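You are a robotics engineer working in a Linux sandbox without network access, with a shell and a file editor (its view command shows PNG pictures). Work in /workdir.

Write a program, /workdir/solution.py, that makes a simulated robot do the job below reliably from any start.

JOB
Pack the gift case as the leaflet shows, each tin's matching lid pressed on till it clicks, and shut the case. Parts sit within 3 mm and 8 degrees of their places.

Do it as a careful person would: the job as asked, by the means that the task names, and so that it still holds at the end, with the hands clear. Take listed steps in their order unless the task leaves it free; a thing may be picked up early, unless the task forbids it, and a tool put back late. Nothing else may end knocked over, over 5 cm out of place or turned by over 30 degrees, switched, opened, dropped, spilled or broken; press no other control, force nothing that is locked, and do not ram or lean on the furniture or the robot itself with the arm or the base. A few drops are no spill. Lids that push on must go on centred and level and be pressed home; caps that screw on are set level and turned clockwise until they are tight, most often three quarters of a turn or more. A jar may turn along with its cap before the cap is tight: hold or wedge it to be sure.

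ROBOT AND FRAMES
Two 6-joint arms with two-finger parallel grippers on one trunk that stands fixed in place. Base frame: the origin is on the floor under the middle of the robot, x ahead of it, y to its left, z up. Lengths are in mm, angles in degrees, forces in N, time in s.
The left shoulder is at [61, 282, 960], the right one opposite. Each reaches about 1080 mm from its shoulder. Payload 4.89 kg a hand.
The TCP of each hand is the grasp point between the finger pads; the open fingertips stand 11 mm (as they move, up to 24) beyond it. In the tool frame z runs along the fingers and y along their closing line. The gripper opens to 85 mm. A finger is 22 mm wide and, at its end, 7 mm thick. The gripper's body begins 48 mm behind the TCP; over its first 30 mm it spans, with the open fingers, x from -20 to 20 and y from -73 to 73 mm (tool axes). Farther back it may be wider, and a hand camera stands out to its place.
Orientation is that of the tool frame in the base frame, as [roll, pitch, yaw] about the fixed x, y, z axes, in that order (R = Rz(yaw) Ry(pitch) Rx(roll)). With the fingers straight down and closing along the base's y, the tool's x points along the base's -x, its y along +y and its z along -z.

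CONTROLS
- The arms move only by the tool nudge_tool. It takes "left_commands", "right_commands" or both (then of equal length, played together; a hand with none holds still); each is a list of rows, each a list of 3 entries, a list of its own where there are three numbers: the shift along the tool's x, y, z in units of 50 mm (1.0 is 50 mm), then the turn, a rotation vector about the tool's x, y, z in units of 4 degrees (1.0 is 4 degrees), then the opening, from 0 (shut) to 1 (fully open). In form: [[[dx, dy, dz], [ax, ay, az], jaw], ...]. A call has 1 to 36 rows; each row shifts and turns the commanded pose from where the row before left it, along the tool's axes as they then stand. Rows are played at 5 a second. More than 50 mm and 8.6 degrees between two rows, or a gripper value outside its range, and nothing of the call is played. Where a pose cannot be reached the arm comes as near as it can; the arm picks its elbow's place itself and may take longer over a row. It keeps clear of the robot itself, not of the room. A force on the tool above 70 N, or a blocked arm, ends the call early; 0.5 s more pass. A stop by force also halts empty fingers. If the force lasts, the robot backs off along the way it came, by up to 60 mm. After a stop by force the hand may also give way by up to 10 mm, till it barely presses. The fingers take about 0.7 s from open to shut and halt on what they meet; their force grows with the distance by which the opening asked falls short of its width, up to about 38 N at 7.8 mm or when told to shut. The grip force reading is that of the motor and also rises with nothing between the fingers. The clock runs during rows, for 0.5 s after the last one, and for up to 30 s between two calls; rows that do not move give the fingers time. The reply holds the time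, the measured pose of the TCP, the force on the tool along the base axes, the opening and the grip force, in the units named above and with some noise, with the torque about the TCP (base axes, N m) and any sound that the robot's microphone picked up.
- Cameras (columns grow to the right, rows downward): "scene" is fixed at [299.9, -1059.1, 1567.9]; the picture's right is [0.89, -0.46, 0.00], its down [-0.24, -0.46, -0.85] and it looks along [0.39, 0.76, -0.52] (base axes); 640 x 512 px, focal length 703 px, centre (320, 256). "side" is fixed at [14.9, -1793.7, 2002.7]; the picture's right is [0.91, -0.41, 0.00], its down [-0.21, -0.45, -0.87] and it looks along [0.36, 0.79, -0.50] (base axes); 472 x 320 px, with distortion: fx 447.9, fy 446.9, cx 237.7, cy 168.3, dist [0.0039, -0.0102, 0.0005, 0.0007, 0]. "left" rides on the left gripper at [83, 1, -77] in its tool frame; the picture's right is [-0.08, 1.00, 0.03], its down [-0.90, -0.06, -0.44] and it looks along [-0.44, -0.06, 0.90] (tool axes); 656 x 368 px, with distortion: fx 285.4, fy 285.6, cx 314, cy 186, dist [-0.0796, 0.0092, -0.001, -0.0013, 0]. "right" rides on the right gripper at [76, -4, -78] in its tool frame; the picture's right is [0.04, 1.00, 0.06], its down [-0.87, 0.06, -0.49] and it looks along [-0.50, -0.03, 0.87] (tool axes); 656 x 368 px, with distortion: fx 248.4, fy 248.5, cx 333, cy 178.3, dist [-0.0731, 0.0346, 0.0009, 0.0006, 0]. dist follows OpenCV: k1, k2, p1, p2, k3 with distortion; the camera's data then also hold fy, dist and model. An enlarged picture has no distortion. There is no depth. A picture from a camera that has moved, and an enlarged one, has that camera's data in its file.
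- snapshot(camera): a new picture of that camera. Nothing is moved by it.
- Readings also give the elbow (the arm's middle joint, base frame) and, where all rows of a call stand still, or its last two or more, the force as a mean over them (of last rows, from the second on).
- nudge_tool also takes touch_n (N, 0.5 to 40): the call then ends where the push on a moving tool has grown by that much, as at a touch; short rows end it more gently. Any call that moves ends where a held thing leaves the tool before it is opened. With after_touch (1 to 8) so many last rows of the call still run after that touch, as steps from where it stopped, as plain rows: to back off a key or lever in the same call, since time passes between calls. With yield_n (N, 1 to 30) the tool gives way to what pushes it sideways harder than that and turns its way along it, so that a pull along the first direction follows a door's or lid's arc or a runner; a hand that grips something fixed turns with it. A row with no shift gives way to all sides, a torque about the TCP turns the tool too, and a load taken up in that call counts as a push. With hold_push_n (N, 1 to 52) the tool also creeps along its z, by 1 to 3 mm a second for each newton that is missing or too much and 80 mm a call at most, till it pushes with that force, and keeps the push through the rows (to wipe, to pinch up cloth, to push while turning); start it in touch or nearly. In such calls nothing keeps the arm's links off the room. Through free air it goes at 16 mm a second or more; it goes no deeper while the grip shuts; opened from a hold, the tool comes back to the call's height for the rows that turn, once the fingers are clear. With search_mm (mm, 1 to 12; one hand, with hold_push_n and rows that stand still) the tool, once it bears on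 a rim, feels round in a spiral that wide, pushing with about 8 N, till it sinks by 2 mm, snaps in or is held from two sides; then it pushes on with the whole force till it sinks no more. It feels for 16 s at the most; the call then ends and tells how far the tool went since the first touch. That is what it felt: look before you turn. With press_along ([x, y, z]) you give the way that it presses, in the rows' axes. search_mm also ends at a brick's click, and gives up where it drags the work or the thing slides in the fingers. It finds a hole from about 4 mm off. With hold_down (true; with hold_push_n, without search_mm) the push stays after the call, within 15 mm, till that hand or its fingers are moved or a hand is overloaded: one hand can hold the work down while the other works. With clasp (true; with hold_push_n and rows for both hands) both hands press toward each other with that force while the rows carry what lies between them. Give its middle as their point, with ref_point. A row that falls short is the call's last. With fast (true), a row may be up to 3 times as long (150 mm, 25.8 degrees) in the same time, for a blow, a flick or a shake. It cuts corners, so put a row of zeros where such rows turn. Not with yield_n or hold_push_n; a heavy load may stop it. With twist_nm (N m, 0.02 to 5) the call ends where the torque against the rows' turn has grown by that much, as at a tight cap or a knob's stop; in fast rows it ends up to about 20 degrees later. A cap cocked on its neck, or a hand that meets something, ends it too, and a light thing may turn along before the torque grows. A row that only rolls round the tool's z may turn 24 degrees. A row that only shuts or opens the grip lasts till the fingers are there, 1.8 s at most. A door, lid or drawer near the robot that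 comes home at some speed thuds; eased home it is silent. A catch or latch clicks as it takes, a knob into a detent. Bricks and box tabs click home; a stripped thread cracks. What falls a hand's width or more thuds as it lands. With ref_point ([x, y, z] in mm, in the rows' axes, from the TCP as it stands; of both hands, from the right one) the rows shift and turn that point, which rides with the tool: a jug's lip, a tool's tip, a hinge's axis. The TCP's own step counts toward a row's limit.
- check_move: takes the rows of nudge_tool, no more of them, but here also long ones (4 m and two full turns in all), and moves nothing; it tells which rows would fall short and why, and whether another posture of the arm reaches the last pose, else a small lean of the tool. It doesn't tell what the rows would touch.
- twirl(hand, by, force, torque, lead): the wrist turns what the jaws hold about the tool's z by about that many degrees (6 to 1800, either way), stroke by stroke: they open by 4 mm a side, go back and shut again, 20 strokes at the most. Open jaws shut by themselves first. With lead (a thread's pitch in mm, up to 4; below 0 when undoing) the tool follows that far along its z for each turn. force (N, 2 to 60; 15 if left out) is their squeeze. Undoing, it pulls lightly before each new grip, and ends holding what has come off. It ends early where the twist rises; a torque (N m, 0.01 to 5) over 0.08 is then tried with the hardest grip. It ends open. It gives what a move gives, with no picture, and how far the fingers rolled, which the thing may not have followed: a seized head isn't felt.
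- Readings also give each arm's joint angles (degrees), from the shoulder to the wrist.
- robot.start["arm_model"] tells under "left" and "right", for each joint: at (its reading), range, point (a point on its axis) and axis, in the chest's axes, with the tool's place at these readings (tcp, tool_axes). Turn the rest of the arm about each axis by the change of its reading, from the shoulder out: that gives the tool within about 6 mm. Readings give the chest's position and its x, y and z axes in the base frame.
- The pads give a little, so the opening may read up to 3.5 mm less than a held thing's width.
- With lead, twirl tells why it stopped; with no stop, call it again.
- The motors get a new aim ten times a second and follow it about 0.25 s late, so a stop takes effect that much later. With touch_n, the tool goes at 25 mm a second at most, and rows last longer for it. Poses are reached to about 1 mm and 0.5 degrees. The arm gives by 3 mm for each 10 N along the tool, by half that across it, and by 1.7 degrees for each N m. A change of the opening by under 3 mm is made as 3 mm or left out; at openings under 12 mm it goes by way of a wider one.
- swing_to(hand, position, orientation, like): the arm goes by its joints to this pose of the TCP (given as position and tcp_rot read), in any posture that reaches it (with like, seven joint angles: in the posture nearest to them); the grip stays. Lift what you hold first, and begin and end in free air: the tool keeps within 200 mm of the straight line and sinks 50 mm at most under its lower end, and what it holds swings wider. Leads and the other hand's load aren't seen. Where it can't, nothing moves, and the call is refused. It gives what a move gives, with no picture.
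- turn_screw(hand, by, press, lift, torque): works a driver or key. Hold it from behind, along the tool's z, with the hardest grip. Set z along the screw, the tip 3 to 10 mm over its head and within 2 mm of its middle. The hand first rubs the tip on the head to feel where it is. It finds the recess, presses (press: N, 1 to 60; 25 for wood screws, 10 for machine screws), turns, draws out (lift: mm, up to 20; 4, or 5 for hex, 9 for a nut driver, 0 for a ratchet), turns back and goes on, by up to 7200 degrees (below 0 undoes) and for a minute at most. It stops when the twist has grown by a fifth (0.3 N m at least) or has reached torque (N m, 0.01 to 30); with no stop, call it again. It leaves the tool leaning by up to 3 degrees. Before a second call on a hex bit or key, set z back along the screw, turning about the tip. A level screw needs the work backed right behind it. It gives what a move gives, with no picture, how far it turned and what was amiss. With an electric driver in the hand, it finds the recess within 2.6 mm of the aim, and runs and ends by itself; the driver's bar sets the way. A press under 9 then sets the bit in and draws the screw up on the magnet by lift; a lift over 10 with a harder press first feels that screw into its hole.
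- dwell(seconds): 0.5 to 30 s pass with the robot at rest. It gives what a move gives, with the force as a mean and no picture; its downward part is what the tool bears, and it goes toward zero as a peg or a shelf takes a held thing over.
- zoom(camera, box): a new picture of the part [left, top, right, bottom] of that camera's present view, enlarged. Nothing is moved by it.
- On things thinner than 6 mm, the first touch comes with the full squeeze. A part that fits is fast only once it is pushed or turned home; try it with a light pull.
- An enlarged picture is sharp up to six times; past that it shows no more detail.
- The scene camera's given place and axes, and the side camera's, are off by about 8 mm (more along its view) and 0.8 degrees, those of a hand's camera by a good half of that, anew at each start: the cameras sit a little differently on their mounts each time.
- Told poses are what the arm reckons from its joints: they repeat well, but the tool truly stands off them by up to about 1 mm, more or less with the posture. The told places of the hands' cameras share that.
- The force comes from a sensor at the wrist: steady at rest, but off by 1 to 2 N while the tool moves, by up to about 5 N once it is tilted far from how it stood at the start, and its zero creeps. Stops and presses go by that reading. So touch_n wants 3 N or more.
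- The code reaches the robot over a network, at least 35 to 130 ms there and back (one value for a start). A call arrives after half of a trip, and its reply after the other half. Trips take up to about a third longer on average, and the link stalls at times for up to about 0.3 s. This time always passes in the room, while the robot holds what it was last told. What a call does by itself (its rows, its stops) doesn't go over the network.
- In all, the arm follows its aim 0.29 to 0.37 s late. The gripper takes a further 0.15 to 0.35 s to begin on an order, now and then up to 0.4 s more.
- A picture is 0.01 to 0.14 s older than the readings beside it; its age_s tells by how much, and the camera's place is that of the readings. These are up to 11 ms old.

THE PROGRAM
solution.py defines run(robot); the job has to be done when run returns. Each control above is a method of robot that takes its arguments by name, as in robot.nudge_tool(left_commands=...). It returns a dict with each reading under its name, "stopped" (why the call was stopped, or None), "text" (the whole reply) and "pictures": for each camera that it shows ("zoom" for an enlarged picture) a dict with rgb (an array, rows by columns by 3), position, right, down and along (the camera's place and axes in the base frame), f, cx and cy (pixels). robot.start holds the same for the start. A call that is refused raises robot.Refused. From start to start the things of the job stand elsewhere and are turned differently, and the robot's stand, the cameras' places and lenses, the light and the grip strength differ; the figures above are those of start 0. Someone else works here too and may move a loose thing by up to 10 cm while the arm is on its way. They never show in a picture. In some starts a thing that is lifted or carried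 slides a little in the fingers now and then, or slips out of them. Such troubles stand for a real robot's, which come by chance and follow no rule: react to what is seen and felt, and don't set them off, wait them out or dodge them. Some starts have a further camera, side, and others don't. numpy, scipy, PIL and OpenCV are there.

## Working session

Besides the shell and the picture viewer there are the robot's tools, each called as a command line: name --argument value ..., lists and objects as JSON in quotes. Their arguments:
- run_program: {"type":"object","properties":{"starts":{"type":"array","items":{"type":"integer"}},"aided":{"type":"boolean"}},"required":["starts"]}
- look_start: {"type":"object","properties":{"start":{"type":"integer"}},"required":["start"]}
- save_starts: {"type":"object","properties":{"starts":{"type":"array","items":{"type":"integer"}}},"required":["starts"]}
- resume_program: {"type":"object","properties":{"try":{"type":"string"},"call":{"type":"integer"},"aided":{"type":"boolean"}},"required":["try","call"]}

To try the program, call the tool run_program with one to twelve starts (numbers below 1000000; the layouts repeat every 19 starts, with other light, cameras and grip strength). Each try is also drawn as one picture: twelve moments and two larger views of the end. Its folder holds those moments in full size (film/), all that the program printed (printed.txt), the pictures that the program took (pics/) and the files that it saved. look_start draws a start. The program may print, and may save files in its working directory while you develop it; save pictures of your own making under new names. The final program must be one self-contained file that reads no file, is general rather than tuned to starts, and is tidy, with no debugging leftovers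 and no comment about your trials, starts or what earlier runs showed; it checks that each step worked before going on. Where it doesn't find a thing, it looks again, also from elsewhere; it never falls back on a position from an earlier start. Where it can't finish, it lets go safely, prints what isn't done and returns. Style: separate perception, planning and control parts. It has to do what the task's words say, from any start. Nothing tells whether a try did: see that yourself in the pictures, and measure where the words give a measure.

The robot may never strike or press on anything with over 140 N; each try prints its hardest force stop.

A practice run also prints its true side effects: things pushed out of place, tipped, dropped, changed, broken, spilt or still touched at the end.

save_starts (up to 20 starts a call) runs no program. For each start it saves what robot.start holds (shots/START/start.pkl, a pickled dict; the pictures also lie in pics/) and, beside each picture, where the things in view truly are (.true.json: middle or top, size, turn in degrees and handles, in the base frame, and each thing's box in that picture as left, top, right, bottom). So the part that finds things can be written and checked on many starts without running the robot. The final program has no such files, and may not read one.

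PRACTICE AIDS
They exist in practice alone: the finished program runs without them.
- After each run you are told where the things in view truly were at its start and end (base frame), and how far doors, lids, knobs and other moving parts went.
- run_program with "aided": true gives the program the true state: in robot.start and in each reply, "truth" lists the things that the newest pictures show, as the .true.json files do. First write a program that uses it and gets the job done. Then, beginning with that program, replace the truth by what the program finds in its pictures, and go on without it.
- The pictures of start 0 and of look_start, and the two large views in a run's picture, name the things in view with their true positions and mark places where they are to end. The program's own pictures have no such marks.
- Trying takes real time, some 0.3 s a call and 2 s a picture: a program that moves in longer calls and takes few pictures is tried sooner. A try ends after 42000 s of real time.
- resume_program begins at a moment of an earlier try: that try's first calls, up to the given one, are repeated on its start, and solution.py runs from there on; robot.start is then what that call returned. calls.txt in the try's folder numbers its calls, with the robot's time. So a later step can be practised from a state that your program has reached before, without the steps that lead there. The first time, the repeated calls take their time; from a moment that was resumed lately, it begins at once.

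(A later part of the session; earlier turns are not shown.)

```bash
cd /workdir && cat src/b_view2.py src/b_view3.py
```

```text
def pad_outline(opening):
    """The edges of both finger pads that a hand's camera sees, in the tool frame."""
    face = [(11, 1.45, 3.3), (11, 6.65, 3.3), (11, 6.65, 37.4), (11, 1.45, 37.4), (11, 1.45, 3.3)]
    rubber = [(8, 0.1, 0), (-11, 0.1, 0), (-11, 0.1, 37)]
    pad = np.concatenate([chain(face, 2.0), chain(rubber, 2.0)]) * [1, 1, -1] + [0, opening / 2, fingertip(opening)]
    return np.concatenate([pad, pad * [1, -1, 1]])


def finger_clouds(opening):
    inner, tip = opening / 2, fingertip(opening)
    pad = [(x, inner + y, tip - z) for x in (-11, 11) for y, z in ((0, 1), (7, 1), (13, 6), (15, 38), (0, 38))]
    link = [(x, y, tip - z) for x in (-20, 20) for y, z in
            ((inner, 39), (inner + 28, 33), (0.6 * inner + 55, 67), (0.3 * inner, 70), (0.8 * inner, 45))]
    return np.array([np.array(cloud) * [1, side, 1] for cloud in (pad, link) for side in (1, -1)])


def case_outline(case, eye, filled=()):
    """The rim and the empty pockets, in the case's frame. Of a wall that faces the eye, the foot shows best."""
    rim = rectangle(CASE_SIZE - 0.5, 0.0)
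    outward = np.trunc(rim.mean(1) / (CASE_SIZE / 2 - 0.5))
    sight = carry(np.linalg.inv(case.pose), eye) / case.scale - rim.mean(1)
    rim[np.sum(sight * outward, 1) > 0.0, :, 2] = -CASE_SIZE[2]
    pieces = {pocket: ring(POCKET_RADIUS, 0.0, pocket, 20) for pocket in POCKETS}
    pieces[TIMER_POCKET] = ring(TIMER_POCKET_RADIUS, 0.0, TIMER_POCKET, 16)
    pieces[SLOT] = rectangle(SLOT_SIZE, 0.0, SLOT)
    empty = [outline for pocket, outline in pieces.items() if pocket not in filled]
    return np.concatenate([rim[rim[:, :, 1].min(1) < rim[:, :, 1].max() - 1.0], *empty]) * case.scale


def lattice(reach, step):
    """Shifts on a grid that reaches so far along x, y and z."""
    axes = [np.arange(-(size // step), size // step + 1) * step for size in reach]
    return np.stack(np.meshgrid(*axes, indexing="ij"), -1).reshape(-1, 3)


def best_of(outline_from, poses, shifts, views, blur):
    scores = np.hstack([scan(outline_from, poses, batch, views, blur)
                        for batch in np.array_split(shifts, len(shifts) // 1000 + 1)])
    pose, shift = np.unravel_index(np.argmax(scores), scores.shape)
    return scores.max(), shifted(poses[pose], shifts[shift])


def support(views, outlines, pose):
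    """The share of the outlines that lies on edges."""
    weights = [nearest_edges(view, carry(np.linalg.inv(view.pose) @ pose, outline), 0.8)[2]
               for view, outline in zip(views, outlines)]
    return np.concatenate(weights).sum() / (sum(map(len, weights)) + 5.0)


def alignment(views, outlines, pose):
    """How far the clear edges under the outlines run along them rather than across."""
    values = []
    for view, outline in zip(views, outlines):
        middle, _, doubled = crossing(view.project(carry(pose, outline)))
        edges = view.edges_near(pose[:3, 3], 0.5)
        values.extend(np.sum(sample(edges, middle)[:, :2] * doubled, 1))
    return max(sum(values), 0.0) / (len(values) + 5.0)


class HandCamera:
    """A camera on a hand. How it sits on its mount is measured from the fingers and the case."""

    def __init__(self, picture, tool):
        self.told = np.linalg.inv(tool) @ camera_frame(picture)
        self.mount, self.foam = np.zeros(6), np.ones(3)
        self.pads = self.pad_view = None

    def view(self, picture, opening):
        tool = camera_frame(picture) @ np.linalg.inv(self.told)
        return View(picture, self.mount, self.foam, carry(tool, finger_clouds(opening)))

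    def find_pads(self, pictures, opening):
        """Find the fingers in the mean of some pictures, where all else is washed out."""
        self.mount[:] = 0.0
        self.pads = pad_outline(opening)
        self.pad_view = View({**pictures[0], "rgb": np.mean([picture["rgb"] for picture in pictures], 0)}, self.mount)
        self.pad_view.told = self.told
        shifts = lattice((21.0, 21.0, 18.0), 1.5) * [1, 1, 2] @ self.told[:3, :3].T
        _, tool = best_of(lambda eye: self.pads, np.eye(4)[None], shifts, [self.pad_view], 0.7)
        self.mount[:3] = -tool[:3, 3] @ self.told[:3, :3]

    def find_foam(self, case, views):
        """Measure the colour that the insert has to this camera."""
        spots = carry(case.pose, np.array([(x, y, 0) for x in (-99, -33, 33, 99) for y in (-38, 25, 87)]) * case.scale)
        colours = [sample(view.rgb, view.project(spots))[view.sees(spots, case.walls())] for view in views]
        self.foam[:] = np.median(np.concatenate(colours), axis=0)


def dark_spots(views, count):
    """The middles of the darkest patches of the work space, which are about as large as the case."""
    grid = grid_over(WORK_SPACE, np.mean(WORK_SPACE[2]), 10.0)
    seen = np.array([view.sees(grid) for view in views])
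    colours = np.array([sample(view.rgb, view.project(grid)) for view in views])
    paleness = colours[..., 1] + 2.0 * np.abs(colours[..., 1] - colours[..., 0])
    paleness = cv2.blur(((paleness * seen).sum(0) + 100.0) / (seen.sum(0) + 0.3), (17, 17))
    for _ in range(count):
        spot = grid[np.unravel_index(np.argmin(paleness), paleness.shape)]
        paleness[np.linalg.norm(grid - spot, axis=-1) < 120.0] = np.inf
        yield spot


def case_guesses(spot, views):
    """Scores and rough places of the empty case near a spot. Its pockets alone would fit in each quarter turn."""
    nominal = case_outline(Case(np.eye(4), 1.0), UP)
    view = max(views, key=lambda view: view.sees(nominal.mean(1) + spot).mean() + unit(view.eye - spot)[2])
    ray = (spot - view.eye) / (spot[2] - view.eye[2])
    middles = [view.eye + ray * (height - view.eye[2]) for height in np.arange(*WORK_SPACE[2], 15.0)]
    for turns in np.split(turned("z", np.arange(0.0, 360.0, 4.0)[:, None]), 6):
        _, pose = best(best_of(lambda eye: nominal[::2], frame(middle, turns), lattice((70, 70, 0), 5.0), [view], 3.0)
                       for middle in middles)
        to_camera = np.linalg.inv(view.pose) @ pose
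        pose = stepped(pose, fit([view], [nominal], lambda step: [stepped(to_camera, step)],
                                 np.array([5.0, 5.0, 15.0, 0.0, 0.0, 3.0]), 4.0))
        cases = [Case(frame(view.eye + (pose[:3, 3] - view.eye) * scale, pose[:3, :3]), scale)
                 for scale in np.arange(0.85, 1.15, 0.01)]
        yield best((scan(lambda eye: nominal * case.scale, case.pose[None], np.zeros((1, 3)), views, 3.0).max(), case)
                   for case in cases)


def find_case(cameras, views):
    """The support and the place of the empty case. The cameras' mounts are fitted along with it."""
    guesses = [guess for spot in dark_spots(views, 3) for guess in case_guesses(spot, views)]
    first_mounts, hits = [camera.mount.copy() for camera in cameras], []
    for _, case in sorted(guesses, key=lambda guess: -guess[0])[:4]:
        hits.append((calibrate(case, cameras, views), case, [camera.mount.copy() for camera in cameras]))
        set_mounts(cameras, first_mounts)
    match, case, mounts = best(hits)
    set_mounts(cameras, mounts)
    return match, case


def set_mounts(cameras, mounts):
    for camera, mount in zip(cameras, mounts):
        camera.mount[:] = mount


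def find_top(case, views):
    """The frame in the middle of the bench's top."""
    outline = rectangle(BENCH_SIZE, 0.0, spacing=40.0)
    pose = frame([*case.pose[:2, 3], case.table])
    for step, count in ((12.0, 36), (2.0, 16)):
        turns = pose @ frame([0, 0, 0], turned("z", np.linspace(-1.0, 1.0, count + 1)[:, None] * step * count / 16))
        _, pose = best_of(lambda eye: outline, turns, lattice((0.7 * count, count, 0.0), 1.0) * step, views, 0.6 * step)
    return pose


def calibrate(case, cameras, views):
    """Fit the case's place and scale together with both mounts. Returns the outline's support."""
    whole = {view: case_outline(case, view.eye) for view in views}
    shown = {view: view.shown(whole[view], case.pose, case.walls()) for view in views}
    views = [view for view in views if len(shown[view]) > len(whole[view]) / 4]
    outlines = [shown[view] for view in views]
    if not views:
        return 0.0

    def placements(step):
        set_mounts(cameras, mounts + step[7:19].reshape(2, 6))
        pose = stepped(case.pose, step) @ np.diag([1.0 + step[6]] * 3 + [1.0])
        places = np.linalg.inv([view.pose for view in views]) @ shifted(pose, step[19:].reshape(-1, 3))
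        return [*places, *(np.linalg.inv(camera.pad_view.pose) for camera in cameras)]

    mounts = np.array([camera.mount for camera in cameras])
    spread = np.array([5, 5, 10, 0, 0, 2, 0.03] + [2, 2, 3, 0.5, 0.5, 0.5] * 2 + [0.2] * 3 * len(views))
    slacks = [best_of(lambda eye: part, case.pose[None], lattice((16, 16, 0), 1.0), [view], 1.5)[1] - case.pose
              for view, part in zip(views, outlines)]
    guess = np.concatenate([np.zeros(19), *(slack[:3, 3] for slack in slacks)])
    step = fit([*views, *(camera.pad_view for camera in cameras)], [*outlines, *(camera.pads for camera in cameras)],
               placements, spread, 2.0, guess)
    placements(step)
    case.pose, case.scale = stepped(case.pose, step), case.scale * (1.0 + step[6])
    return support(views, [part * (1.0 + step[6]) for part in outlines], case.pose)


# The match from which a part counts as still there, as found in a search, and as found beyond doubt.
PRESENT, FOUND = 0.3, 0.36
CERTAIN = {"tin": 0.45, "lid": 0.56, "infuser": 0.45, "timer": 0.42, "scoop": 0.38}
# How far a part's pose may be off along and about the base's axes.
UNMOVED = (0.7, 0.7, 0.2, 0.0, 0.0, 1.0)
RESTING = (3.0, 3.0, 0.2, 0.0, 0.0, 5.0)
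LEVEL = (2.0, 2.0, 2.0, 0.0, 0.0, 5.0)
ANYHOW = (2.0, 2.0, 2.0, 8.0, 8.0, 8.0)
SWELLING = 0.025
# Round parts are drums (radius, low, high) with rings (radius, z) on their ends.
DRUMS = {"tin": [(23.0, -21.5, 21.2)], "lid": [(25.5, -6.0, 4.5)], "infuser": [(23.0, -18.0, 21.8)],
         "timer": [(12.0, 20.0, 24.6), (12.0, -24.6, -20.0)]}
RINGS = {"tin": [(19.7, 23.0)], "lid": [(20.6, 6.0), (23.4, -6.0)], "infuser": [(22.0, 22.0)], "timer": []}
FINE_SIGHT = 280.0
SCOOP_HALF = [(8.0, -9.0), (16.0, -4.0), (16.0, 9.0), (13.0, 9.0), (13.0, -2.5), (7.0, -6.0)]
SCOOP_PROFILE = np.array(SCOOP_HALF + [(-y, z) for y, z in SCOOP_HALF[::-1]] + SCOOP_HALF[:1])
SCOOP_EDGES = np.concatenate([chain([(-60, y, z), (60, y, z)], 12.0) for y, z in SCOOP_PROFILE[1:]]
                             + [chain([(x, y, z) for y, z in SCOOP_PROFILE], 7.0) for x in (-60, 60)])


def scoop_outline(eye):
    """Those edges of the scoop that none of its faces hides."""
    middle = SCOOP_EDGES.mean(1)[:, None]
    ray = eye - middle
    corner = (SCOOP_PROFILE[:-1] - middle[..., 1:]) @ [1, -1j]
    face, sight = np.diff(SCOOP_PROFILE, axis=0) @ [1, 1j], ray[..., 1:] @ [1, 1j]
    on_ray, on_face = np.array([(corner * face).imag, (corner * sight).imag]) / ((sight.conj() * face).imag + 1e-9)
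    hit = (on_ray > 1e-4) & (on_face > 0) & (on_face < 1) & (np.abs(middle[..., 0] + on_ray * ray[..., 0]) < 60)
    return SCOOP_EDGES[~hit.any(1)]


def end_rings(part, eye):
    """The rings on the end of a round part that faces the eye."""
    return [ring(radius, z) * part.scale for radius, z in RINGS[part.kind] if unit(eye - UP * z)[2] * np.sign(z) > 0.3]


def part_outline(part, eye):
    """The edges of a part that show from the eye, both in the part's frame."""
    if not part.is_round:
        return scoop_outline(eye / part.scale) * part.scale
    pieces = [drum(*shape, eye / part.scale) * part.scale for shape in DRUMS[part.kind]]
    return np.concatenate(pieces + end_rings(part, eye) * bool(part.kind != "lid" or np.linalg.norm(eye) < FINE_SIGHT))


def part_hull(part):
    """Points all over a part's outside, in its frame."""
    points = lattice((1.0, 1.0, 1.0), 1.0)
    if part.is_round:
        points[:, :2] = unit(points[:, :2])
    else:
        points = np.concatenate([points * [share, 1.0, 1.0] for share in (0.33, 0.67, 1.0)])
    return np.unique(points, axis=0) * part.size / 2


def part_rotations(part, is_level):
    """The ways in which a part may be turned, level or else askew; of a round one, those with its top not down."""
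    if part.is_round:
        rotations = turned("yz", [(lean, heading) for lean in range(0, 91, 15) for heading in
                                  np.linspace(0.0, 360.0, 1 + round(23 * np.sin(np.radians(lean))), endpoint=False)])
    else:
        rotations = turned("xyz", list(itertools.product((0, -50, 50, 180), range(-24, 25, 8), range(0, 180, 6))))
    return rotations[(rotations[:, 2, 2] > 0.999) == is_level]


def part_surface(part):
    """Patches of a part's surface as (points, normals, colour), in the part's frame."""
    radius, top = PART_SIZE[part.kind][1] / 2, PART_SIZE[part.kind][2] / 2
    around = ring(1.0, 0.0, count=12).mean(1)

    def wall(heights, colour, inset=0.0):
        return [((around * (radius - inset) + UP * z) * part.scale, around, colour) for z in heights]

    def end(side, colour):
        return [((around * radius * 0.6 + UP * side * top) * part.scale, UP * side, colour)]

    if part.kind == "tin":
        return wall((0.0, 13.0, 17.0), part.colour) + end(1, "foil") + end(-1, part.colour)
    if part.kind == "lid":
        return wall((0.0,), part.colour) + end(1, part.colour) + end(-1, part.colour)
    if part.kind == "infuser":
        return wall((0.0,), "foil") + end(1, "steel") + end(-1, "foil")
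    if part.kind == "timer":
        return wall((-12.0,), "sand", 9.0) + end(1, "wooden") + end(-1, "wooden")
    spine = np.linspace([-54.0, 0.0, 1.0], [54.0, 0.0, 1.0], 12) * part.scale
    return [(spine, normal, "wooden") for normal in np.roll(around[::3], 1, axis=1)]


def colour_match(part, pose, views, solids):
    """How far the part's surface in sight has the colours that it should have; each colour counts alike."""
    agreeing, total = Counter(), Counter()
    for view, (points, normals, colour) in itertools.product(views, part_surface(part)):
        points = carry(pose, points)
        facing = np.sum(unit(view.eye - points) * (normals @ pose[:3, :3].T), 1)
        weight = np.maximum(facing - 0.15, 0.0) * view.sees(points, solids)
        agreeing[colour] += weight @ sample(view.likeness(colour), view.project(points))
        total[colour] += weight.sum()
    return np.prod([(agreeing[colour] + 0.2) / (total[colour] + 0.5) for colour in total]) ** (1 / len(total))


def shown_outlines(part, pose, views, solids):
    return [view.shown(part_outline(part, carry(np.linalg.inv(pose), view.eye)), pose, solids) for view in views]


def share_in_sight(part, pose, views, solids):
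    return max(view.sees(carry(pose, part_hull(part)), solids).mean() for view in views)


def fit_part(part, pose, views, solids, spread, pivot=None):
    """Refine a part's pose, which may change by spread along and about the pivot's axes. Returns match and pose.

    The outline may swell or shrink a little, since edges that lie close together are easily mixed up.
    """
    pivot = frame(pose[:3, 3]) if pivot is None else pivot
    within = np.linalg.inv(pivot) @ pose
    shifts = lattice(2.0 * np.array(spread[:3]), 1.2) @ pivot[:3, :3].T
    _, pose = best_of(lambda eye: part_outline(part, eye), pose[None], shifts, views, 0.7)
    pivot = pose @ np.linalg.inv(within)
    to_cameras = np.linalg.inv([view.pose for view in views])

    def placed(step):
        return stepped(pivot, step) @ within @ np.diag([1.0 + step[6], 1.0 + step[6], 1.0, 1.0])

    step = fit(views, shown_outlines(part, pose, views, solids), lambda step: to_cameras @ placed(step),
               np.array([*spread, SWELLING * part.is_round]), 1.2)
    outlines = shown_outlines(part, placed(step), views, solids)
    match = np.sqrt(support(views, outlines, placed(step)) * alignment(views, outlines, placed(step)))
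    return match, stepped(pivot, step) @ within


def best(hits):
    return max(hits, key=lambda hit: hit[0], default=(0.0, None))


def promise(part, places, views):
    """For each place, how much of the part's colour and how many edges the views show around it."""
    total, seen = np.zeros((2, len(places)))
    for view in views:
        blur = 0.3 * part.size[1] * view.pixels_per_mm(np.append(view.eye[:2], places[0, 2]))
        edges = np.maximum(np.linalg.norm(view.clear_edges, axis=2) - 0.4, 0.0)
        colour, edges = (cv2.GaussianBlur(image, (0, 0), blur) for image in (view.likeness(part.colour), edges))
        pixels = view.project(places)
        total += sample(colour * edges / (edges + 0.03) * view.open, pixels)
        seen += sample(view.open, pixels)
    return total / (seen + 0.5)


def square(middle, reach):
    return middle[:2, None] + [-reach, reach]


def grid_over(region, height, step):
    axes = [np.arange(low, high, step) for low, high in region[:2]]
    return np.stack(np.meshgrid(*axes, height, indexing="ij"), -1)[:, :, 0]


class Search:
    """The search for one part among the things whose places are known."""

    def __init__(self, part, bench, colour_weight=1.0):
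        self.part, self.bench, self.colour_weight = part, bench, colour_weight
        self.table, self.solids = bench.case.table, bench.screens(part)
        grid = grid_over(bench.region, self.table, 2.0)
        relief = np.max([thing.height_over(grid) for thing in [bench.case, *bench.others(part, True)]], axis=0)
        self.corner, self.relief = grid[0, 0, :2], cv2.erode(relief.astype(np.float32), np.ones((3, 3)))
        self.ruled_out = []

    def heights(self, points):
        """How far above the bench a thing comes to rest at the points."""
        cells = (points[..., :2] - self.corner) / 2.0
        return sample(self.relief, cells[..., ::-1], cv2.INTER_NEAREST)

    def tiles(self, places, views):
        """The promising ones of the places in groups, each with the nearest views that show it."""
        scores = promise(self.part, places, views) * (self.bench.inset(places) > -20.0)
        for pose in self.ruled_out:
            scores[np.linalg.norm(places[:, :2] - pose[:2, 3], axis=1) < 20.0] = 0.0
        likeliest = np.argsort(-scores)[:6000]
        places = places[likeliest[scores[likeliest] > 0.15 * scores.max()]]
        for tile in np.unique(places[:, :2] // 50.0, axis=0):
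            group = places[np.all(places[:, :2] // 50.0 == tile, axis=1)]
            near = [view for view in views if view.sees(group).mean() > 0.2]
            if near:
                yield group, sorted(near, key=lambda view: np.linalg.norm(view.eye - group.mean(0)))[:4]

    def try_out(self, rotations, places, views):
        """The best rough score and pose among the rotations at the places."""
        score, pose = best_of(lambda eye: part_outline(self.part, eye), frame(places.mean(0), rotations),
                              places - places.mean(0), views, 2.0)
        return score * max(colour_match(self.part, pose @ flip, views, self.solids) for flip in FLIPS), pose, views

    def refine(self, hits, spread):
        """The best match and pose that the rough hits lead to; one that is mostly out of sight counts for less."""
        refined = []
        for (_, guess, views), flip in itertools.product(sorted(hits, key=lambda hit: -hit[0])[:6], FLIPS):
            match, pose = fit_part(self.part, guess @ flip, views, self.solids, spread)
            match *= ramp(colour_match(self.part, pose, views, self.solids), 0.05, 0.6) ** self.colour_weight
            refined.append((match * ramp(share_in_sight(self.part, pose, views, self.solids), 0.0, 0.55), pose))
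        return best(refined)

    def on_bench(self, rest, views, region):
        """The best match and pose for the part resting so on the bench, or the other way up."""
        headings = np.arange(0.0, 1.0 if self.part.is_round and rest[2, 2] > 0.5 else 180.0, 6.0)
        places = grid_over(region, self.table + self.part.half_height(rest), 4.0).reshape(-1, 3)
        foot = ring(0.4 * self.part.size.min(), 0.0, count=6)[:, 0]
        places = places[self.heights(places[:, None] + foot).max(1) < 1.0]
        tiles = self.tiles(places, views) if len(places) else []
        return self.refine([self.try_out(turned("z", headings[:, None]) @ rest, *tile) for tile in tiles], RESTING)

    def on_things(self, is_level, views, region):
        """The best match and pose for the part lying in the case or on other things, level or else askew."""
        part = self.part
        places = grid_over(region, self.table, 4.0 if part.is_round else 6.0).reshape(-1, 3)
        around = self.heights(places[:, None] + lattice((0.5 * part.size.max(),) * 2 + (0.0,), part.size.max() / 6.1))
        places[:, 2] += (around.mean(1) + around.max(1) + part.size[2]) / 2
        places, hits = places[around.max(1) > 1.0], []
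        for group, near in self.tiles(places, views) if len(places) else []:
            tries = []
            for rotation in part_rotations(part, is_level):
                points = group[:, None] + part_hull(part) @ rotation.T
                rested = group + UP * (self.table + self.heights(points) - points[..., 2]).max(1)[:, None]
                sunk = rested[:, None] - UP * np.arange(-2.0, 9.0 if part.kind == "lid" else 3.0, 4.0)[:, None]
                tries.append(self.try_out(rotation[None], sunk.reshape(-1, 3), near))
            hits += sorted(tries, key=lambda hit: -hit[0])[:3]
        return self.refine(hits, LEVEL if is_level else ANYHOW)

    def anywhere(self, views, region):
        """The best match and pose for the part, however it lies; the likelier ways count for more."""
        hits = [self.on_bench(turned("y", lean), views, region) for lean in (0.0, 90.0)]
        hits += [self.on_things(is_level, views, region) for is_level in (True, False)]
        return hits[np.argmax(np.array([match for match, _ in hits]) * [1.0, 1.0, 0.95, 0.85])]
```

```bash
cd /workdir && cat src/b_view4.py src/b_view5.py src/c_plan.py src/d_control.py
```

```text
# The leaflet, measured in the millimetres of its picture of the case from above.
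SHEET_SIZE = np.array([780.0, 590.0, 12.0])
SHEET_MIDDLE = np.array([-240.0, 168.0, 0.0])
SHEET_FOOT = -122.0
SHEET_LEAN = 55.0
INKS = {"blue": "blue", "yellow": "ochre", "red": "red", "green": "green"}


def blobs(view, colour):
    """The rays to the patches of a colour, and the patches' sizes in pixels."""
    _, _, stats, centres = cv2.connectedComponentsWithStats((view.likeness(colour) > 0.4).astype(np.uint8))
    areas = stats[:, cv2.CC_STAT_AREA]
    compact = (areas > 25) & (areas < 4000) & (areas > 0.5 * stats[:, 2] * stats[:, 3])
    return list(zip(view.rays(centres)[compact], np.sqrt(areas[compact])))


def leaflet_guesses(view, table, colours):
    """Frames, scales and pockets with which patches of the colours would be lids in the leaflet's plan."""
    layouts = np.array(list(itertools.permutations(POCKETS, len(colours))))
    centred = layouts - layouts.mean(1, keepdims=True)
    rotations = turned("xz", [(SHEET_LEAN, yaw) for yaw in range(-150, -29, 3)])
    for patches in itertools.product(*(blobs(view, colour) for colour in colours)):
        rays, sizes = (np.array(column) for column in zip(*patches))
        if sizes.max() > 1.8 * sizes.min() or np.ptp(rays, axis=0).max() * view.focal[0] > 5.0 * sizes.max():
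            continue
        local = rays @ rotations
        flat = local[..., :2] / np.maximum(-local[..., 2:], 0.05)
        spots = (flat - flat.mean(1, keepdims=True))[:, None]
        gain = np.maximum(np.sum(spots * centred, (2, 3)) / np.sum(centred ** 2, (1, 2)), 1e-9)
        misses = np.abs(spots / gain[..., None, None] - centred).max((2, 3))
        for layout in np.flatnonzero(misses.min(0) < 5.0):
            turn = np.argmin(misses[:, layout])
            middle = rotations[turn] @ np.append(flat[turn].mean(0) - gain[turn, layout] * layouts[layout].mean(0), -1.0)
            distance = (table - view.eye[2]) / (middle[2] + rotations[turn, 2, 1] * SHEET_FOOT * gain[turn, layout])
            yield frame(view.eye + middle * distance, rotations[turn]), gain[turn, layout] * distance, layouts[layout]


def read_leaflet(views, table):
    """The match, and the pocket of each colour together with the sheet, from the plan on the leaflet."""
    scoop = [(x, y) for x in np.arange(-50, 51, 20) + SLOT[0] for y in (SLOT[1] - 7, SLOT[1] + 7)]
    readings = []
    for view in views:
        for pose, scale, layout in leaflet_guesses(view, table, INKS.values()):
            def mean_at(image, spots):
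                return sample(image * view.open, view.project(carry(pose, np.pad(spots, ((0, 0), (0, 1))) * scale))).mean()

            def greyness(pocket):
                return mean_at(view.likeness("foil") * view.rgb[..., 1], ring(10.0, 0.0, pocket)[:, 0, :2])

            pockets = dict(zip(INKS, map(tuple, layout.tolist())))
            pockets["steel"], pockets["white"] = sorted(set(POCKETS) - set(pockets.values()), key=greyness)
            foam = mean_at(view.rgb[..., 1], [(-33.0, 25.0), (33.0, 25.0)]) + 1.0
            steel, white = greyness(pockets["steel"]) + 1.0, greyness(pockets["white"])
            match = (mean_at(view.likeness("ochre"), scoop + [TIMER_POCKET] * 4) * (0.35 < scale < 0.8)
                     * ramp(steel / foam, 1.2, 1.5) * ramp(white / steel, 1.05, 1.2))
            readings.append((match, (pockets, Solid(pose @ frame(SHEET_MIDDLE * scale), SHEET_SIZE * scale))))
    return best(readings)


NECK = np.arange(11.0, 19.5, 1.2)
FAINT = 0.15


def cover_angle(case, views):
    """How far the cover stands open. Where its lower rim would lie on the case's own, only the upper one counts."""
    angles = np.arange(0.0, 135.0, 0.5)
    hinges = np.array([case.hinge(angle) for angle in angles])
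    rims = [rectangle(CASE_SIZE, z, (0.0, -CASE_SIZE[1] / 2)) * case.scale for z in (0.0, COVER_DEPTH)]
    lower, upper = (scan(lambda eye: rim, hinges, np.zeros((1, 3)), views, 1.5)[:, 0] for rim in rims)
    return angles[np.argmax(upper + 0.5 * (lower - upper) * ramp(angles, 5.0, 15.0))]


def packed_outline(case, packed, view, solids):
    """What a view shows of the case and the parts in it, in the case's frame."""
    seated = {part: Solid(case.seat(part), part.size, part.is_round) for part in packed}
    solids = [*solids, *case.walls()]
    pieces = [view.shown(case_outline(case, view.eye, [part.pocket for part in packed]), case.pose,
                         [*solids, *seated.values()])]
    for part, solid in seated.items():
        screens = [*solids, case.body(), *(seated[other] for other in packed if other is not part)]
        pieces.append(carry(np.linalg.inv(case.pose) @ solid.pose, shown_outlines(part, solid.pose, [view], screens)[0]))
    return np.concatenate(pieces)


def refit_case(bench, views, solids=(), reach=0.0, turn=0.0):
    """The support and the pose of the partly packed case, which may have moved by reach and turn."""
    case, packed = replace(bench.case), [part for part in bench.parts if part.packed]
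    local = Case(np.eye(4), case.scale)
    tops = [carry(local.seat(part), part_outline(part, 1000.0 * UP)) for part in packed]

    def outline_from(eye):
        return np.concatenate([case_outline(local, eye, [part.pocket for part in packed]), *tops])[::2]

    for step in (4.0, 1.0) if reach else ():
        turns = case.pose @ frame([0, 0, 0], turned("z", np.arange(-turn, turn + 0.1, step / 2)[:, None]))
        _, case.pose = best_of(outline_from, turns, lattice((reach, reach, 0.0), step), views, 0.6 * step)
        reach, turn = 5.0, 2.0
    outlines = [packed_outline(case, packed, view, solids) for view in views]
    to_cameras = np.linalg.inv([view.pose for view in views]) @ case.pose
    pose = stepped(case.pose, fit(views, outlines, lambda step: stepped(to_cameras, step),
                                  np.array([0.5, 0.5, 0.1, 0.0, 0.0, 0.1]), 1.0))
    return support(views, outlines, pose), pose


def measure_hold(part, tool, hold, view, is_knocked):
    """The match and the hold of a part that may have slid down and turned between the pads; if knocked, also aside."""
    yaw, _, slope = tool_angles(tool)
    pinch = frame(carry(tool, [0.0, 0.0, fingertip(part.size[1]) - 7.0]), tool_rotation(yaw, 0.0, slope))
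    spread = (0.8 if is_knocked else 0.12, 0.3, 5.0, 0.2, 6.0, 0.2)
    hits = []
    for pitch, likelihood in ((0.0, 1.0), (-10.0, 0.87), (10.0, 0.87)):
        guess = pinch @ frame([0, 0, 0], turned("y", pitch)) @ np.linalg.inv(pinch) @ tool @ np.linalg.inv(hold)
        match, pose = fit_part(part, guess, [view], [], spread, pinch)
        hits.append((match * likelihood, np.linalg.inv(pose) @ tool))
    return best(hits)


def neck_pattern(part, pose, views, solids):
    """The share of the neck that shows a fine pattern. Print and holes are only on the wall below it."""
    around = ring(1.0, 0.0, count=120)[:, 0]
    points = carry(pose, around * part.size[0] / 2 + UP * NECK[:, None, None] * part.scale)
    patterned, total = 2.0, 200.0
    for view in views:
        facing = np.sum(unit(view.eye - points) * (around @ pose[:3, :3].T), -1) > 0.25
        shown = (view.sees(points, solids) & facing).all(0)[1:]
        tones = sample(cv2.blur(view.rgb.mean(2), (2, 2)), view.project(points))
        specks = np.abs(np.diff(np.diff(tones, axis=0), axis=1))[:, shown] > 2.2 * view.grain
        patterned, total = patterned + specks.sum(), total + specks.size
    return patterned / total


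def right_way_up(part, pose, views, solids):
    """The pose or its overturned twin, whichever the rings, colours and patterns in close views speak for."""
    def evidence(pose):
        total = 0.0
        for view in views if part.kind != "infuser" else []:
            for marks in end_rings(part, carry(np.linalg.inv(pose), view.eye)):
                marks = view.shown(marks, pose, solids)
                total += (alignment([view], [marks], pose) - FAINT) * len(marks) / 50.0
        if part.colour not in ("white", "steel"):
            total += colour_match(part, pose, views, solids)
        if part.kind in ("tin", "infuser"):
            total -= 0.3 * np.log(neck_pattern(part, pose, views, solids))
        return total

    return max(pose @ FLIPS, key=evidence) if part.is_round else pose
# =============================================================================
# Planning
# =============================================================================

FULL_OPENING = 85.0
# The arm's links count as rows of balls, which go on into the caps that stand out behind the wrist's joints.
LINK_RADIUS, CAP_LENGTH = 46.0, 32.0


class ArmModel:
    """Reach and bulk of one arm, in the posture with the elbow up and the wrist down."""

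    def __init__(self, model, chest, camera):
        points, axes = np.array(model["point"]) + chest, np.array(model["axis"])
        wrist = points[5] + axes[5] * ((points[6] - points[5]) @ axes[5])
        self.base = points[0]
        self.upper = np.linalg.norm(np.cross(points[3] - points[1], axes[1]))
        self.fore = np.linalg.norm(np.cross(points[4] - points[3], axes[1]))
        self.offset = (wrist - self.base) @ axes[1]
        self.link = np.linalg.norm(wrist - points[5])
        self.hand = np.linalg.norm(np.array(model["tcp"]) + chest - wrist)
        self.camera = camera
        self.other_hand = np.array(PARKING) * [1.0, -np.sign(self.base[1])]

    def posture(self, poses):
        """For tool frames: whether they are in reach, the last joint's angle, and the ends of the links."""
        along = poses[:, :3, 2]
        wrist = poses[:, :3, 3] - self.hand * along
        spread = np.maximum(np.linalg.norm((wrist - self.base)[:, :2], axis=1), 150.0)
        heading = np.radians(heading_of(wrist - self.base)) - np.arcsin(self.offset / spread)
        ahead = np.stack([np.cos(heading), np.sin(heading), 0.0 * heading], -1)
        aside = np.cross(UP, ahead)
        link = unit(np.cross(along, aside))
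        knuckle = wrist - self.link * link
        forearm_end = knuckle - self.offset * aside
        span = forearm_end - self.base
        stretch = np.linalg.norm(span, axis=1)
        foot = (stretch ** 2 + self.upper ** 2 - self.fore ** 2) / (2 * stretch)
        rise = np.sqrt(np.maximum(self.upper ** 2 - foot ** 2, 0.0))
        elbow = self.base + unit(span) * foot[:, None] + np.cross(unit(span), aside) * rise[:, None]
        roll = np.degrees(np.arctan2(-np.sum(poses[:, :3, 1] * link, 1), -np.sum(poses[:, :3, 0] * link, 1)))
        in_reach = ((stretch < self.upper + self.fore - 7.0) & (np.sum(span * ahead, 1) > 220.0)
                    & (np.abs(roll) < 166.0) & (np.abs(np.sum(along * aside, 1)) < 0.92)
                    & (np.abs(heading) < 1.4) & (np.linalg.norm(wrist[:, :2] - self.other_hand, axis=1) > 340.0))
        return in_reach, roll, [(elbow, forearm_end), (forearm_end - CAP_LENGTH * aside, knuckle),
                                (knuckle - CAP_LENGTH * link, wrist), (wrist - CAP_LENGTH * along, wrist + 72.0 * along)]

    def hand_balls(self, opening):
        """Balls (x, y, z, radius) in the tool frame that stand for the hand and its camera."""
        inner, tip = opening / 2, fingertip(opening)
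        finger = [(x, inner + y, tip - z, 0.0) for x in (-11.0, 0.0, 11.0)
                  for y, z in ((0, 0), (7, 0), (13, 6), (0, 18), (13, 20), (14, 34))]
        finger += [(x, inner + 5, tip - 45, 8.0) for x in (-13.0, 13.0)]
        finger += [(0.0, inner + 18, tip - 46, 15.0), (0.0, 0.6 * inner + 37, tip - 67, 16.0),
                   (0.0, 0.22 * inner + 52, tip - 89, 16.0), (0.0, 20.0, -72.0, 24.0)]
        body = [(0.0, 0.0, -108.0, 43.0), (0.0, 0.0, -138.0, 44.0), (55.0, 0.0, -105.0, 14.0),
                (-44.0, 0.0, -82.0, 22.0), (-44.0, 0.0, -105.0, 22.0),
                (*carry(self.camera, [0.0, 0.0, -16.0]), 25.0)]
        return np.vstack([finger, np.array(finger) * [1, -1, 1, 1], body])

    def clearance(self, poses, balls, solids):
        """The least gap between arm and solids for each tool frame; -inf where out of reach."""
        in_reach, _, ends = self.posture(poses)
        gaps = np.full(len(poses), -np.inf)
        links = [np.linspace(a[in_reach], b[in_reach], count, axis=1) for (a, b), count in zip(ends, (12, 6, 5, 4))]
        centres = np.concatenate([carry(poses[in_reach], balls[:, :3])] + links, axis=1)
        radii = np.full(centres.shape[1], LINK_RADIUS)
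        radii[:len(balls)] = balls[:, 3]
        gaps[in_reach] = np.min([(solid.distance(centres) - radii).min(1) for solid in solids], axis=0)
        return gaps

    def sweep(self, start, end, step, turn):
        """Tool frames from start to end, turning the way round that the wrist allows."""
        ends = np.array([start, end])
        yaw, tilt, slope = tool_angles(ends)
        roll = self.posture(ends)[1]
        state = np.column_stack([ends[:, :3, 3], roll + wrap(yaw - roll), tilt, slope])
        change = state[1] - state[0]
        count = int(max(np.linalg.norm(change[:3]) / step, np.linalg.norm(change[3:]) / turn)) + 1
        states = np.linspace(state[0], state[1], count + 1)[1:]
        return frame(states[:, :3], tool_rotation(*states[:, 3:].T))


def route(model, start, goal, balls, solids, via=None):
    """Waypoints from start to goal on which the arm keeps clear of the solids, or None."""
    ends = np.array([start, goal])
    end_gaps = np.nan_to_num(model.clearance(ends, balls, solids), neginf=0.0)

    def are_clear(poses):
        away = np.linalg.norm(poses[:, None, :3, 3] - ends[:, :3, 3], axis=2)
        margins = np.minimum((end_gaps - 2.0 + 0.1 * away).min(1), ROUTE_MARGIN)
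        return model.clearance(poses, balls, solids) >= margins

    def is_free(a, b):
        return are_clear(model.sweep(a, b, 15.0, 5.0)).all()

    def length(waypoints):
        places = np.array([start, *waypoints])[:, :3, 3]
        return np.linalg.norm(np.diff(places, axis=0), axis=1).sum() + 2.0 * places[:, 2].max()

    if via is not None:
        return [via, goal] if is_free(start, via) and is_free(via, goal) else None
    if is_free(start, goal):
        return [goal]
    random = np.random.default_rng(0)
    direct = np.array([start, *model.sweep(start, goal, 30.0, 10.0)])
    for spread in (60.0, 130.0, 220.0, 330.0):
        shifts = random.uniform([-1.2, -1.0, 0.0], [0.8, 1.0, 1.0], (80, 3)) * spread
        vias = shifted(random.choice(direct, 80), shifts)
        vias = vias[are_clear(vias)]
        outward = [via for via in vias if is_free(start, via)]
        inward = [via for via in vias if is_free(via, goal)]
        ways = [[a, goal] if np.array_equal(a, b) else [a, b, goal] for a in outward for b in inward]
        for way in sorted(ways, key=length)[:80]:
            if len(way) == 2 or is_free(way[0], way[1]):
                return way
    return None


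# =============================================================================
# Control
# =============================================================================

TOUCH_FORCE, LEANING_FORCE = 6.0, 15.0
FULL_SQUEEZE = 8.5


class Trouble(Exception):
    """A step did not work out."""


class DeadEnd(Trouble):
    """There is no step to take as things lie."""


class Arm:
    """One arm with its hand and its camera. While it has a load, hold is the tool's frame in the load's."""

    def __init__(self, robot, side):
        self.robot, self.side, self.reading = robot, side, robot.start
        self.jaw = min(1.0, self.opening / FULL_OPENING)
        self.sounds = ""
        self.load = self.hold = None
        self.camera = HandCamera(robot.start["pictures"][side], self.pose)
        self.model = ArmModel(robot.start["arm_model"][side], np.array(robot.start["chest position"]), self.camera.told)

    @property
    def pose(self):
        return frame(self.reading[self.side + "_position"], turned("xyz", self.reading[self.side + "_tcp_rot"]))

    @property
    def opening(self):
        return self.reading[self.side + "_opening"]

    @property
    def leans(self):
        return np.linalg.norm(self.reading[self.side + "_wrist_force"]) > LEANING_FORCE

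    def balls(self):
        hand = self.model.hand_balls(self.opening)
        return np.vstack([hand, part_balls(self.load, self.hold)]) if self.load else hand

    def picture(self):
        return self.robot.snapshot(camera=self.side)["pictures"][self.side]

    def look(self):
        return self.camera.view(self.picture(), self.opening)

    def look_closely(self, point, reach):
        """An enlarged view of all that lies within reach of a point."""
        whole = self.robot.start["pictures"][self.side]
        view = self.camera.view(whole, self.opening)
        view.told = self.pose @ self.camera.told
        size = np.array(view.rgb.shape[1::-1])
        half = size * min(reach * view.pixels_per_mm(point) / size.min(), 0.49)
        middle = np.clip(view.project(point), half, size - half)
        box = np.concatenate([middle - half, middle + half]).round().astype(int).tolist()
        return self.camera.view(self.robot.zoom(camera=self.side, box=box)["pictures"]["zoom"], self.opening)

    def play(self, poses, **options):
        """Go through the tool frames, one a row. Returns why the move was stopped, or None."""
        rows = []
        for before, after in zip([self.pose, *poses], poses):
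            step = np.linalg.inv(before) @ after
            turn = Rotation.from_matrix(step[:3, :3]).as_rotvec(degrees=True)
            rows.append([(step[:3, 3] / 50.0).tolist(), (turn / 4.0).tolist(), self.jaw])
        for first in range(0, len(rows), 36):
            self.reading = self.robot.nudge_tool(**{self.side + "_commands": rows[first:first + 36]}, **options)
            self.sounds += str(self.reading.get("heard", ""))
            stopped = self.reading["stopped"]
            if self.load and ("left the tool" in str(stopped) or not self.grips(self.load)):
                self.load.pose, self.load = self.pose @ np.linalg.inv(self.hold), None
                raise Trouble("it slipped out of the fingers")
            if stopped:
                return stopped
        return None

    def move(self, *waypoints):
        """Go along straight lines through the waypoints, with a soft start and end."""
        step = 20.0 if self.load else 34.0
        poses = [self.pose]
        for waypoint in waypoints:
            poses += list(self.model.sweep(poses[-1], waypoint, step, 6.0))
        poses[-1:] = self.model.sweep(poses[-2], poses[-1], step / 2, 3.0)
        poses[1:2] = self.model.sweep(poses[0], poses[1], step / 2, 3.0)
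        if self.play(poses[1:] + poses[-1:]) or self.settle(poses[-1], 2.5) > 8.0:
            raise Trouble("the arm did not get where it was to go")

    def settle(self, pose, tolerance):
        """Make up for what the arm is off a pose, less the half millimetre that sticking joints overshoot."""
        for _ in range(3):
            miss = self.pose[:3, 3] - pose[:3, 3]
            aim = shifted(pose, 0.5 * miss / max(np.linalg.norm(miss), 1.0))
            poses = [*self.model.sweep(self.pose, aim, 15.0, 3.0), aim]
            if np.linalg.norm(miss) < tolerance or self.leans or self.play(poses):
                break
        return apart(self.pose, pose)

    def feel(self, pose, step=5.0):
        """Go slowly toward a pose. Returns whether something was met on the way."""
        return bool(self.play([*self.model.sweep(self.pose, pose, step, 1.5), pose], touch_n=TOUCH_FORCE))

    def insert(self, pose, depth):
        """Lower the load to a pose, lined up before the last depth of the way. Returns whether it rests there."""
        entry = shifted(pose, UP * (depth + 3.0))
        met = self.feel(entry)
        if not met:
            self.settle(entry, 0.45)
            met = self.feel(shifted(pose, -8.0 * UP), 2.5)
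        return met and abs(self.pose[2, 3] - pose[2, 3]) < 4.5

    def push_down(self, force, shift=np.zeros(3)):
        """Bear down with a force, and keep it up over a shift."""
        poses = [self.pose] * 3 + list(self.model.sweep(self.pose, shifted(self.pose, shift), 3.0, 3.0))
        self.play(poses, hold_push_n=force, press_along=(-self.pose[2, :3]).tolist())

    def set_opening(self, width):
        if abs(width - self.jaw * FULL_OPENING) > 0.5:
            self.jaw = float(np.clip(width / FULL_OPENING, 0.0, 1.0))
            self.play([self.pose] * 2)

    def grips(self, part):
        return -5.0 < self.opening - part.size[1] < 2.5

    def grip(self, part, hold):
        opened = self.opening
        self.set_opening(part.size[1] - FULL_SQUEEZE)
        if not self.grips(part):
            self.set_opening(opened)
            raise Trouble("the fingers did not get hold of it")
        self.load, self.hold = part, hold

    def release(self):
        part, self.load = self.load, None
        part.pose = self.pose @ np.linalg.inv(self.hold)
        self.set_opening(part.size[1] + 2 * RELEASE_GAP)
```

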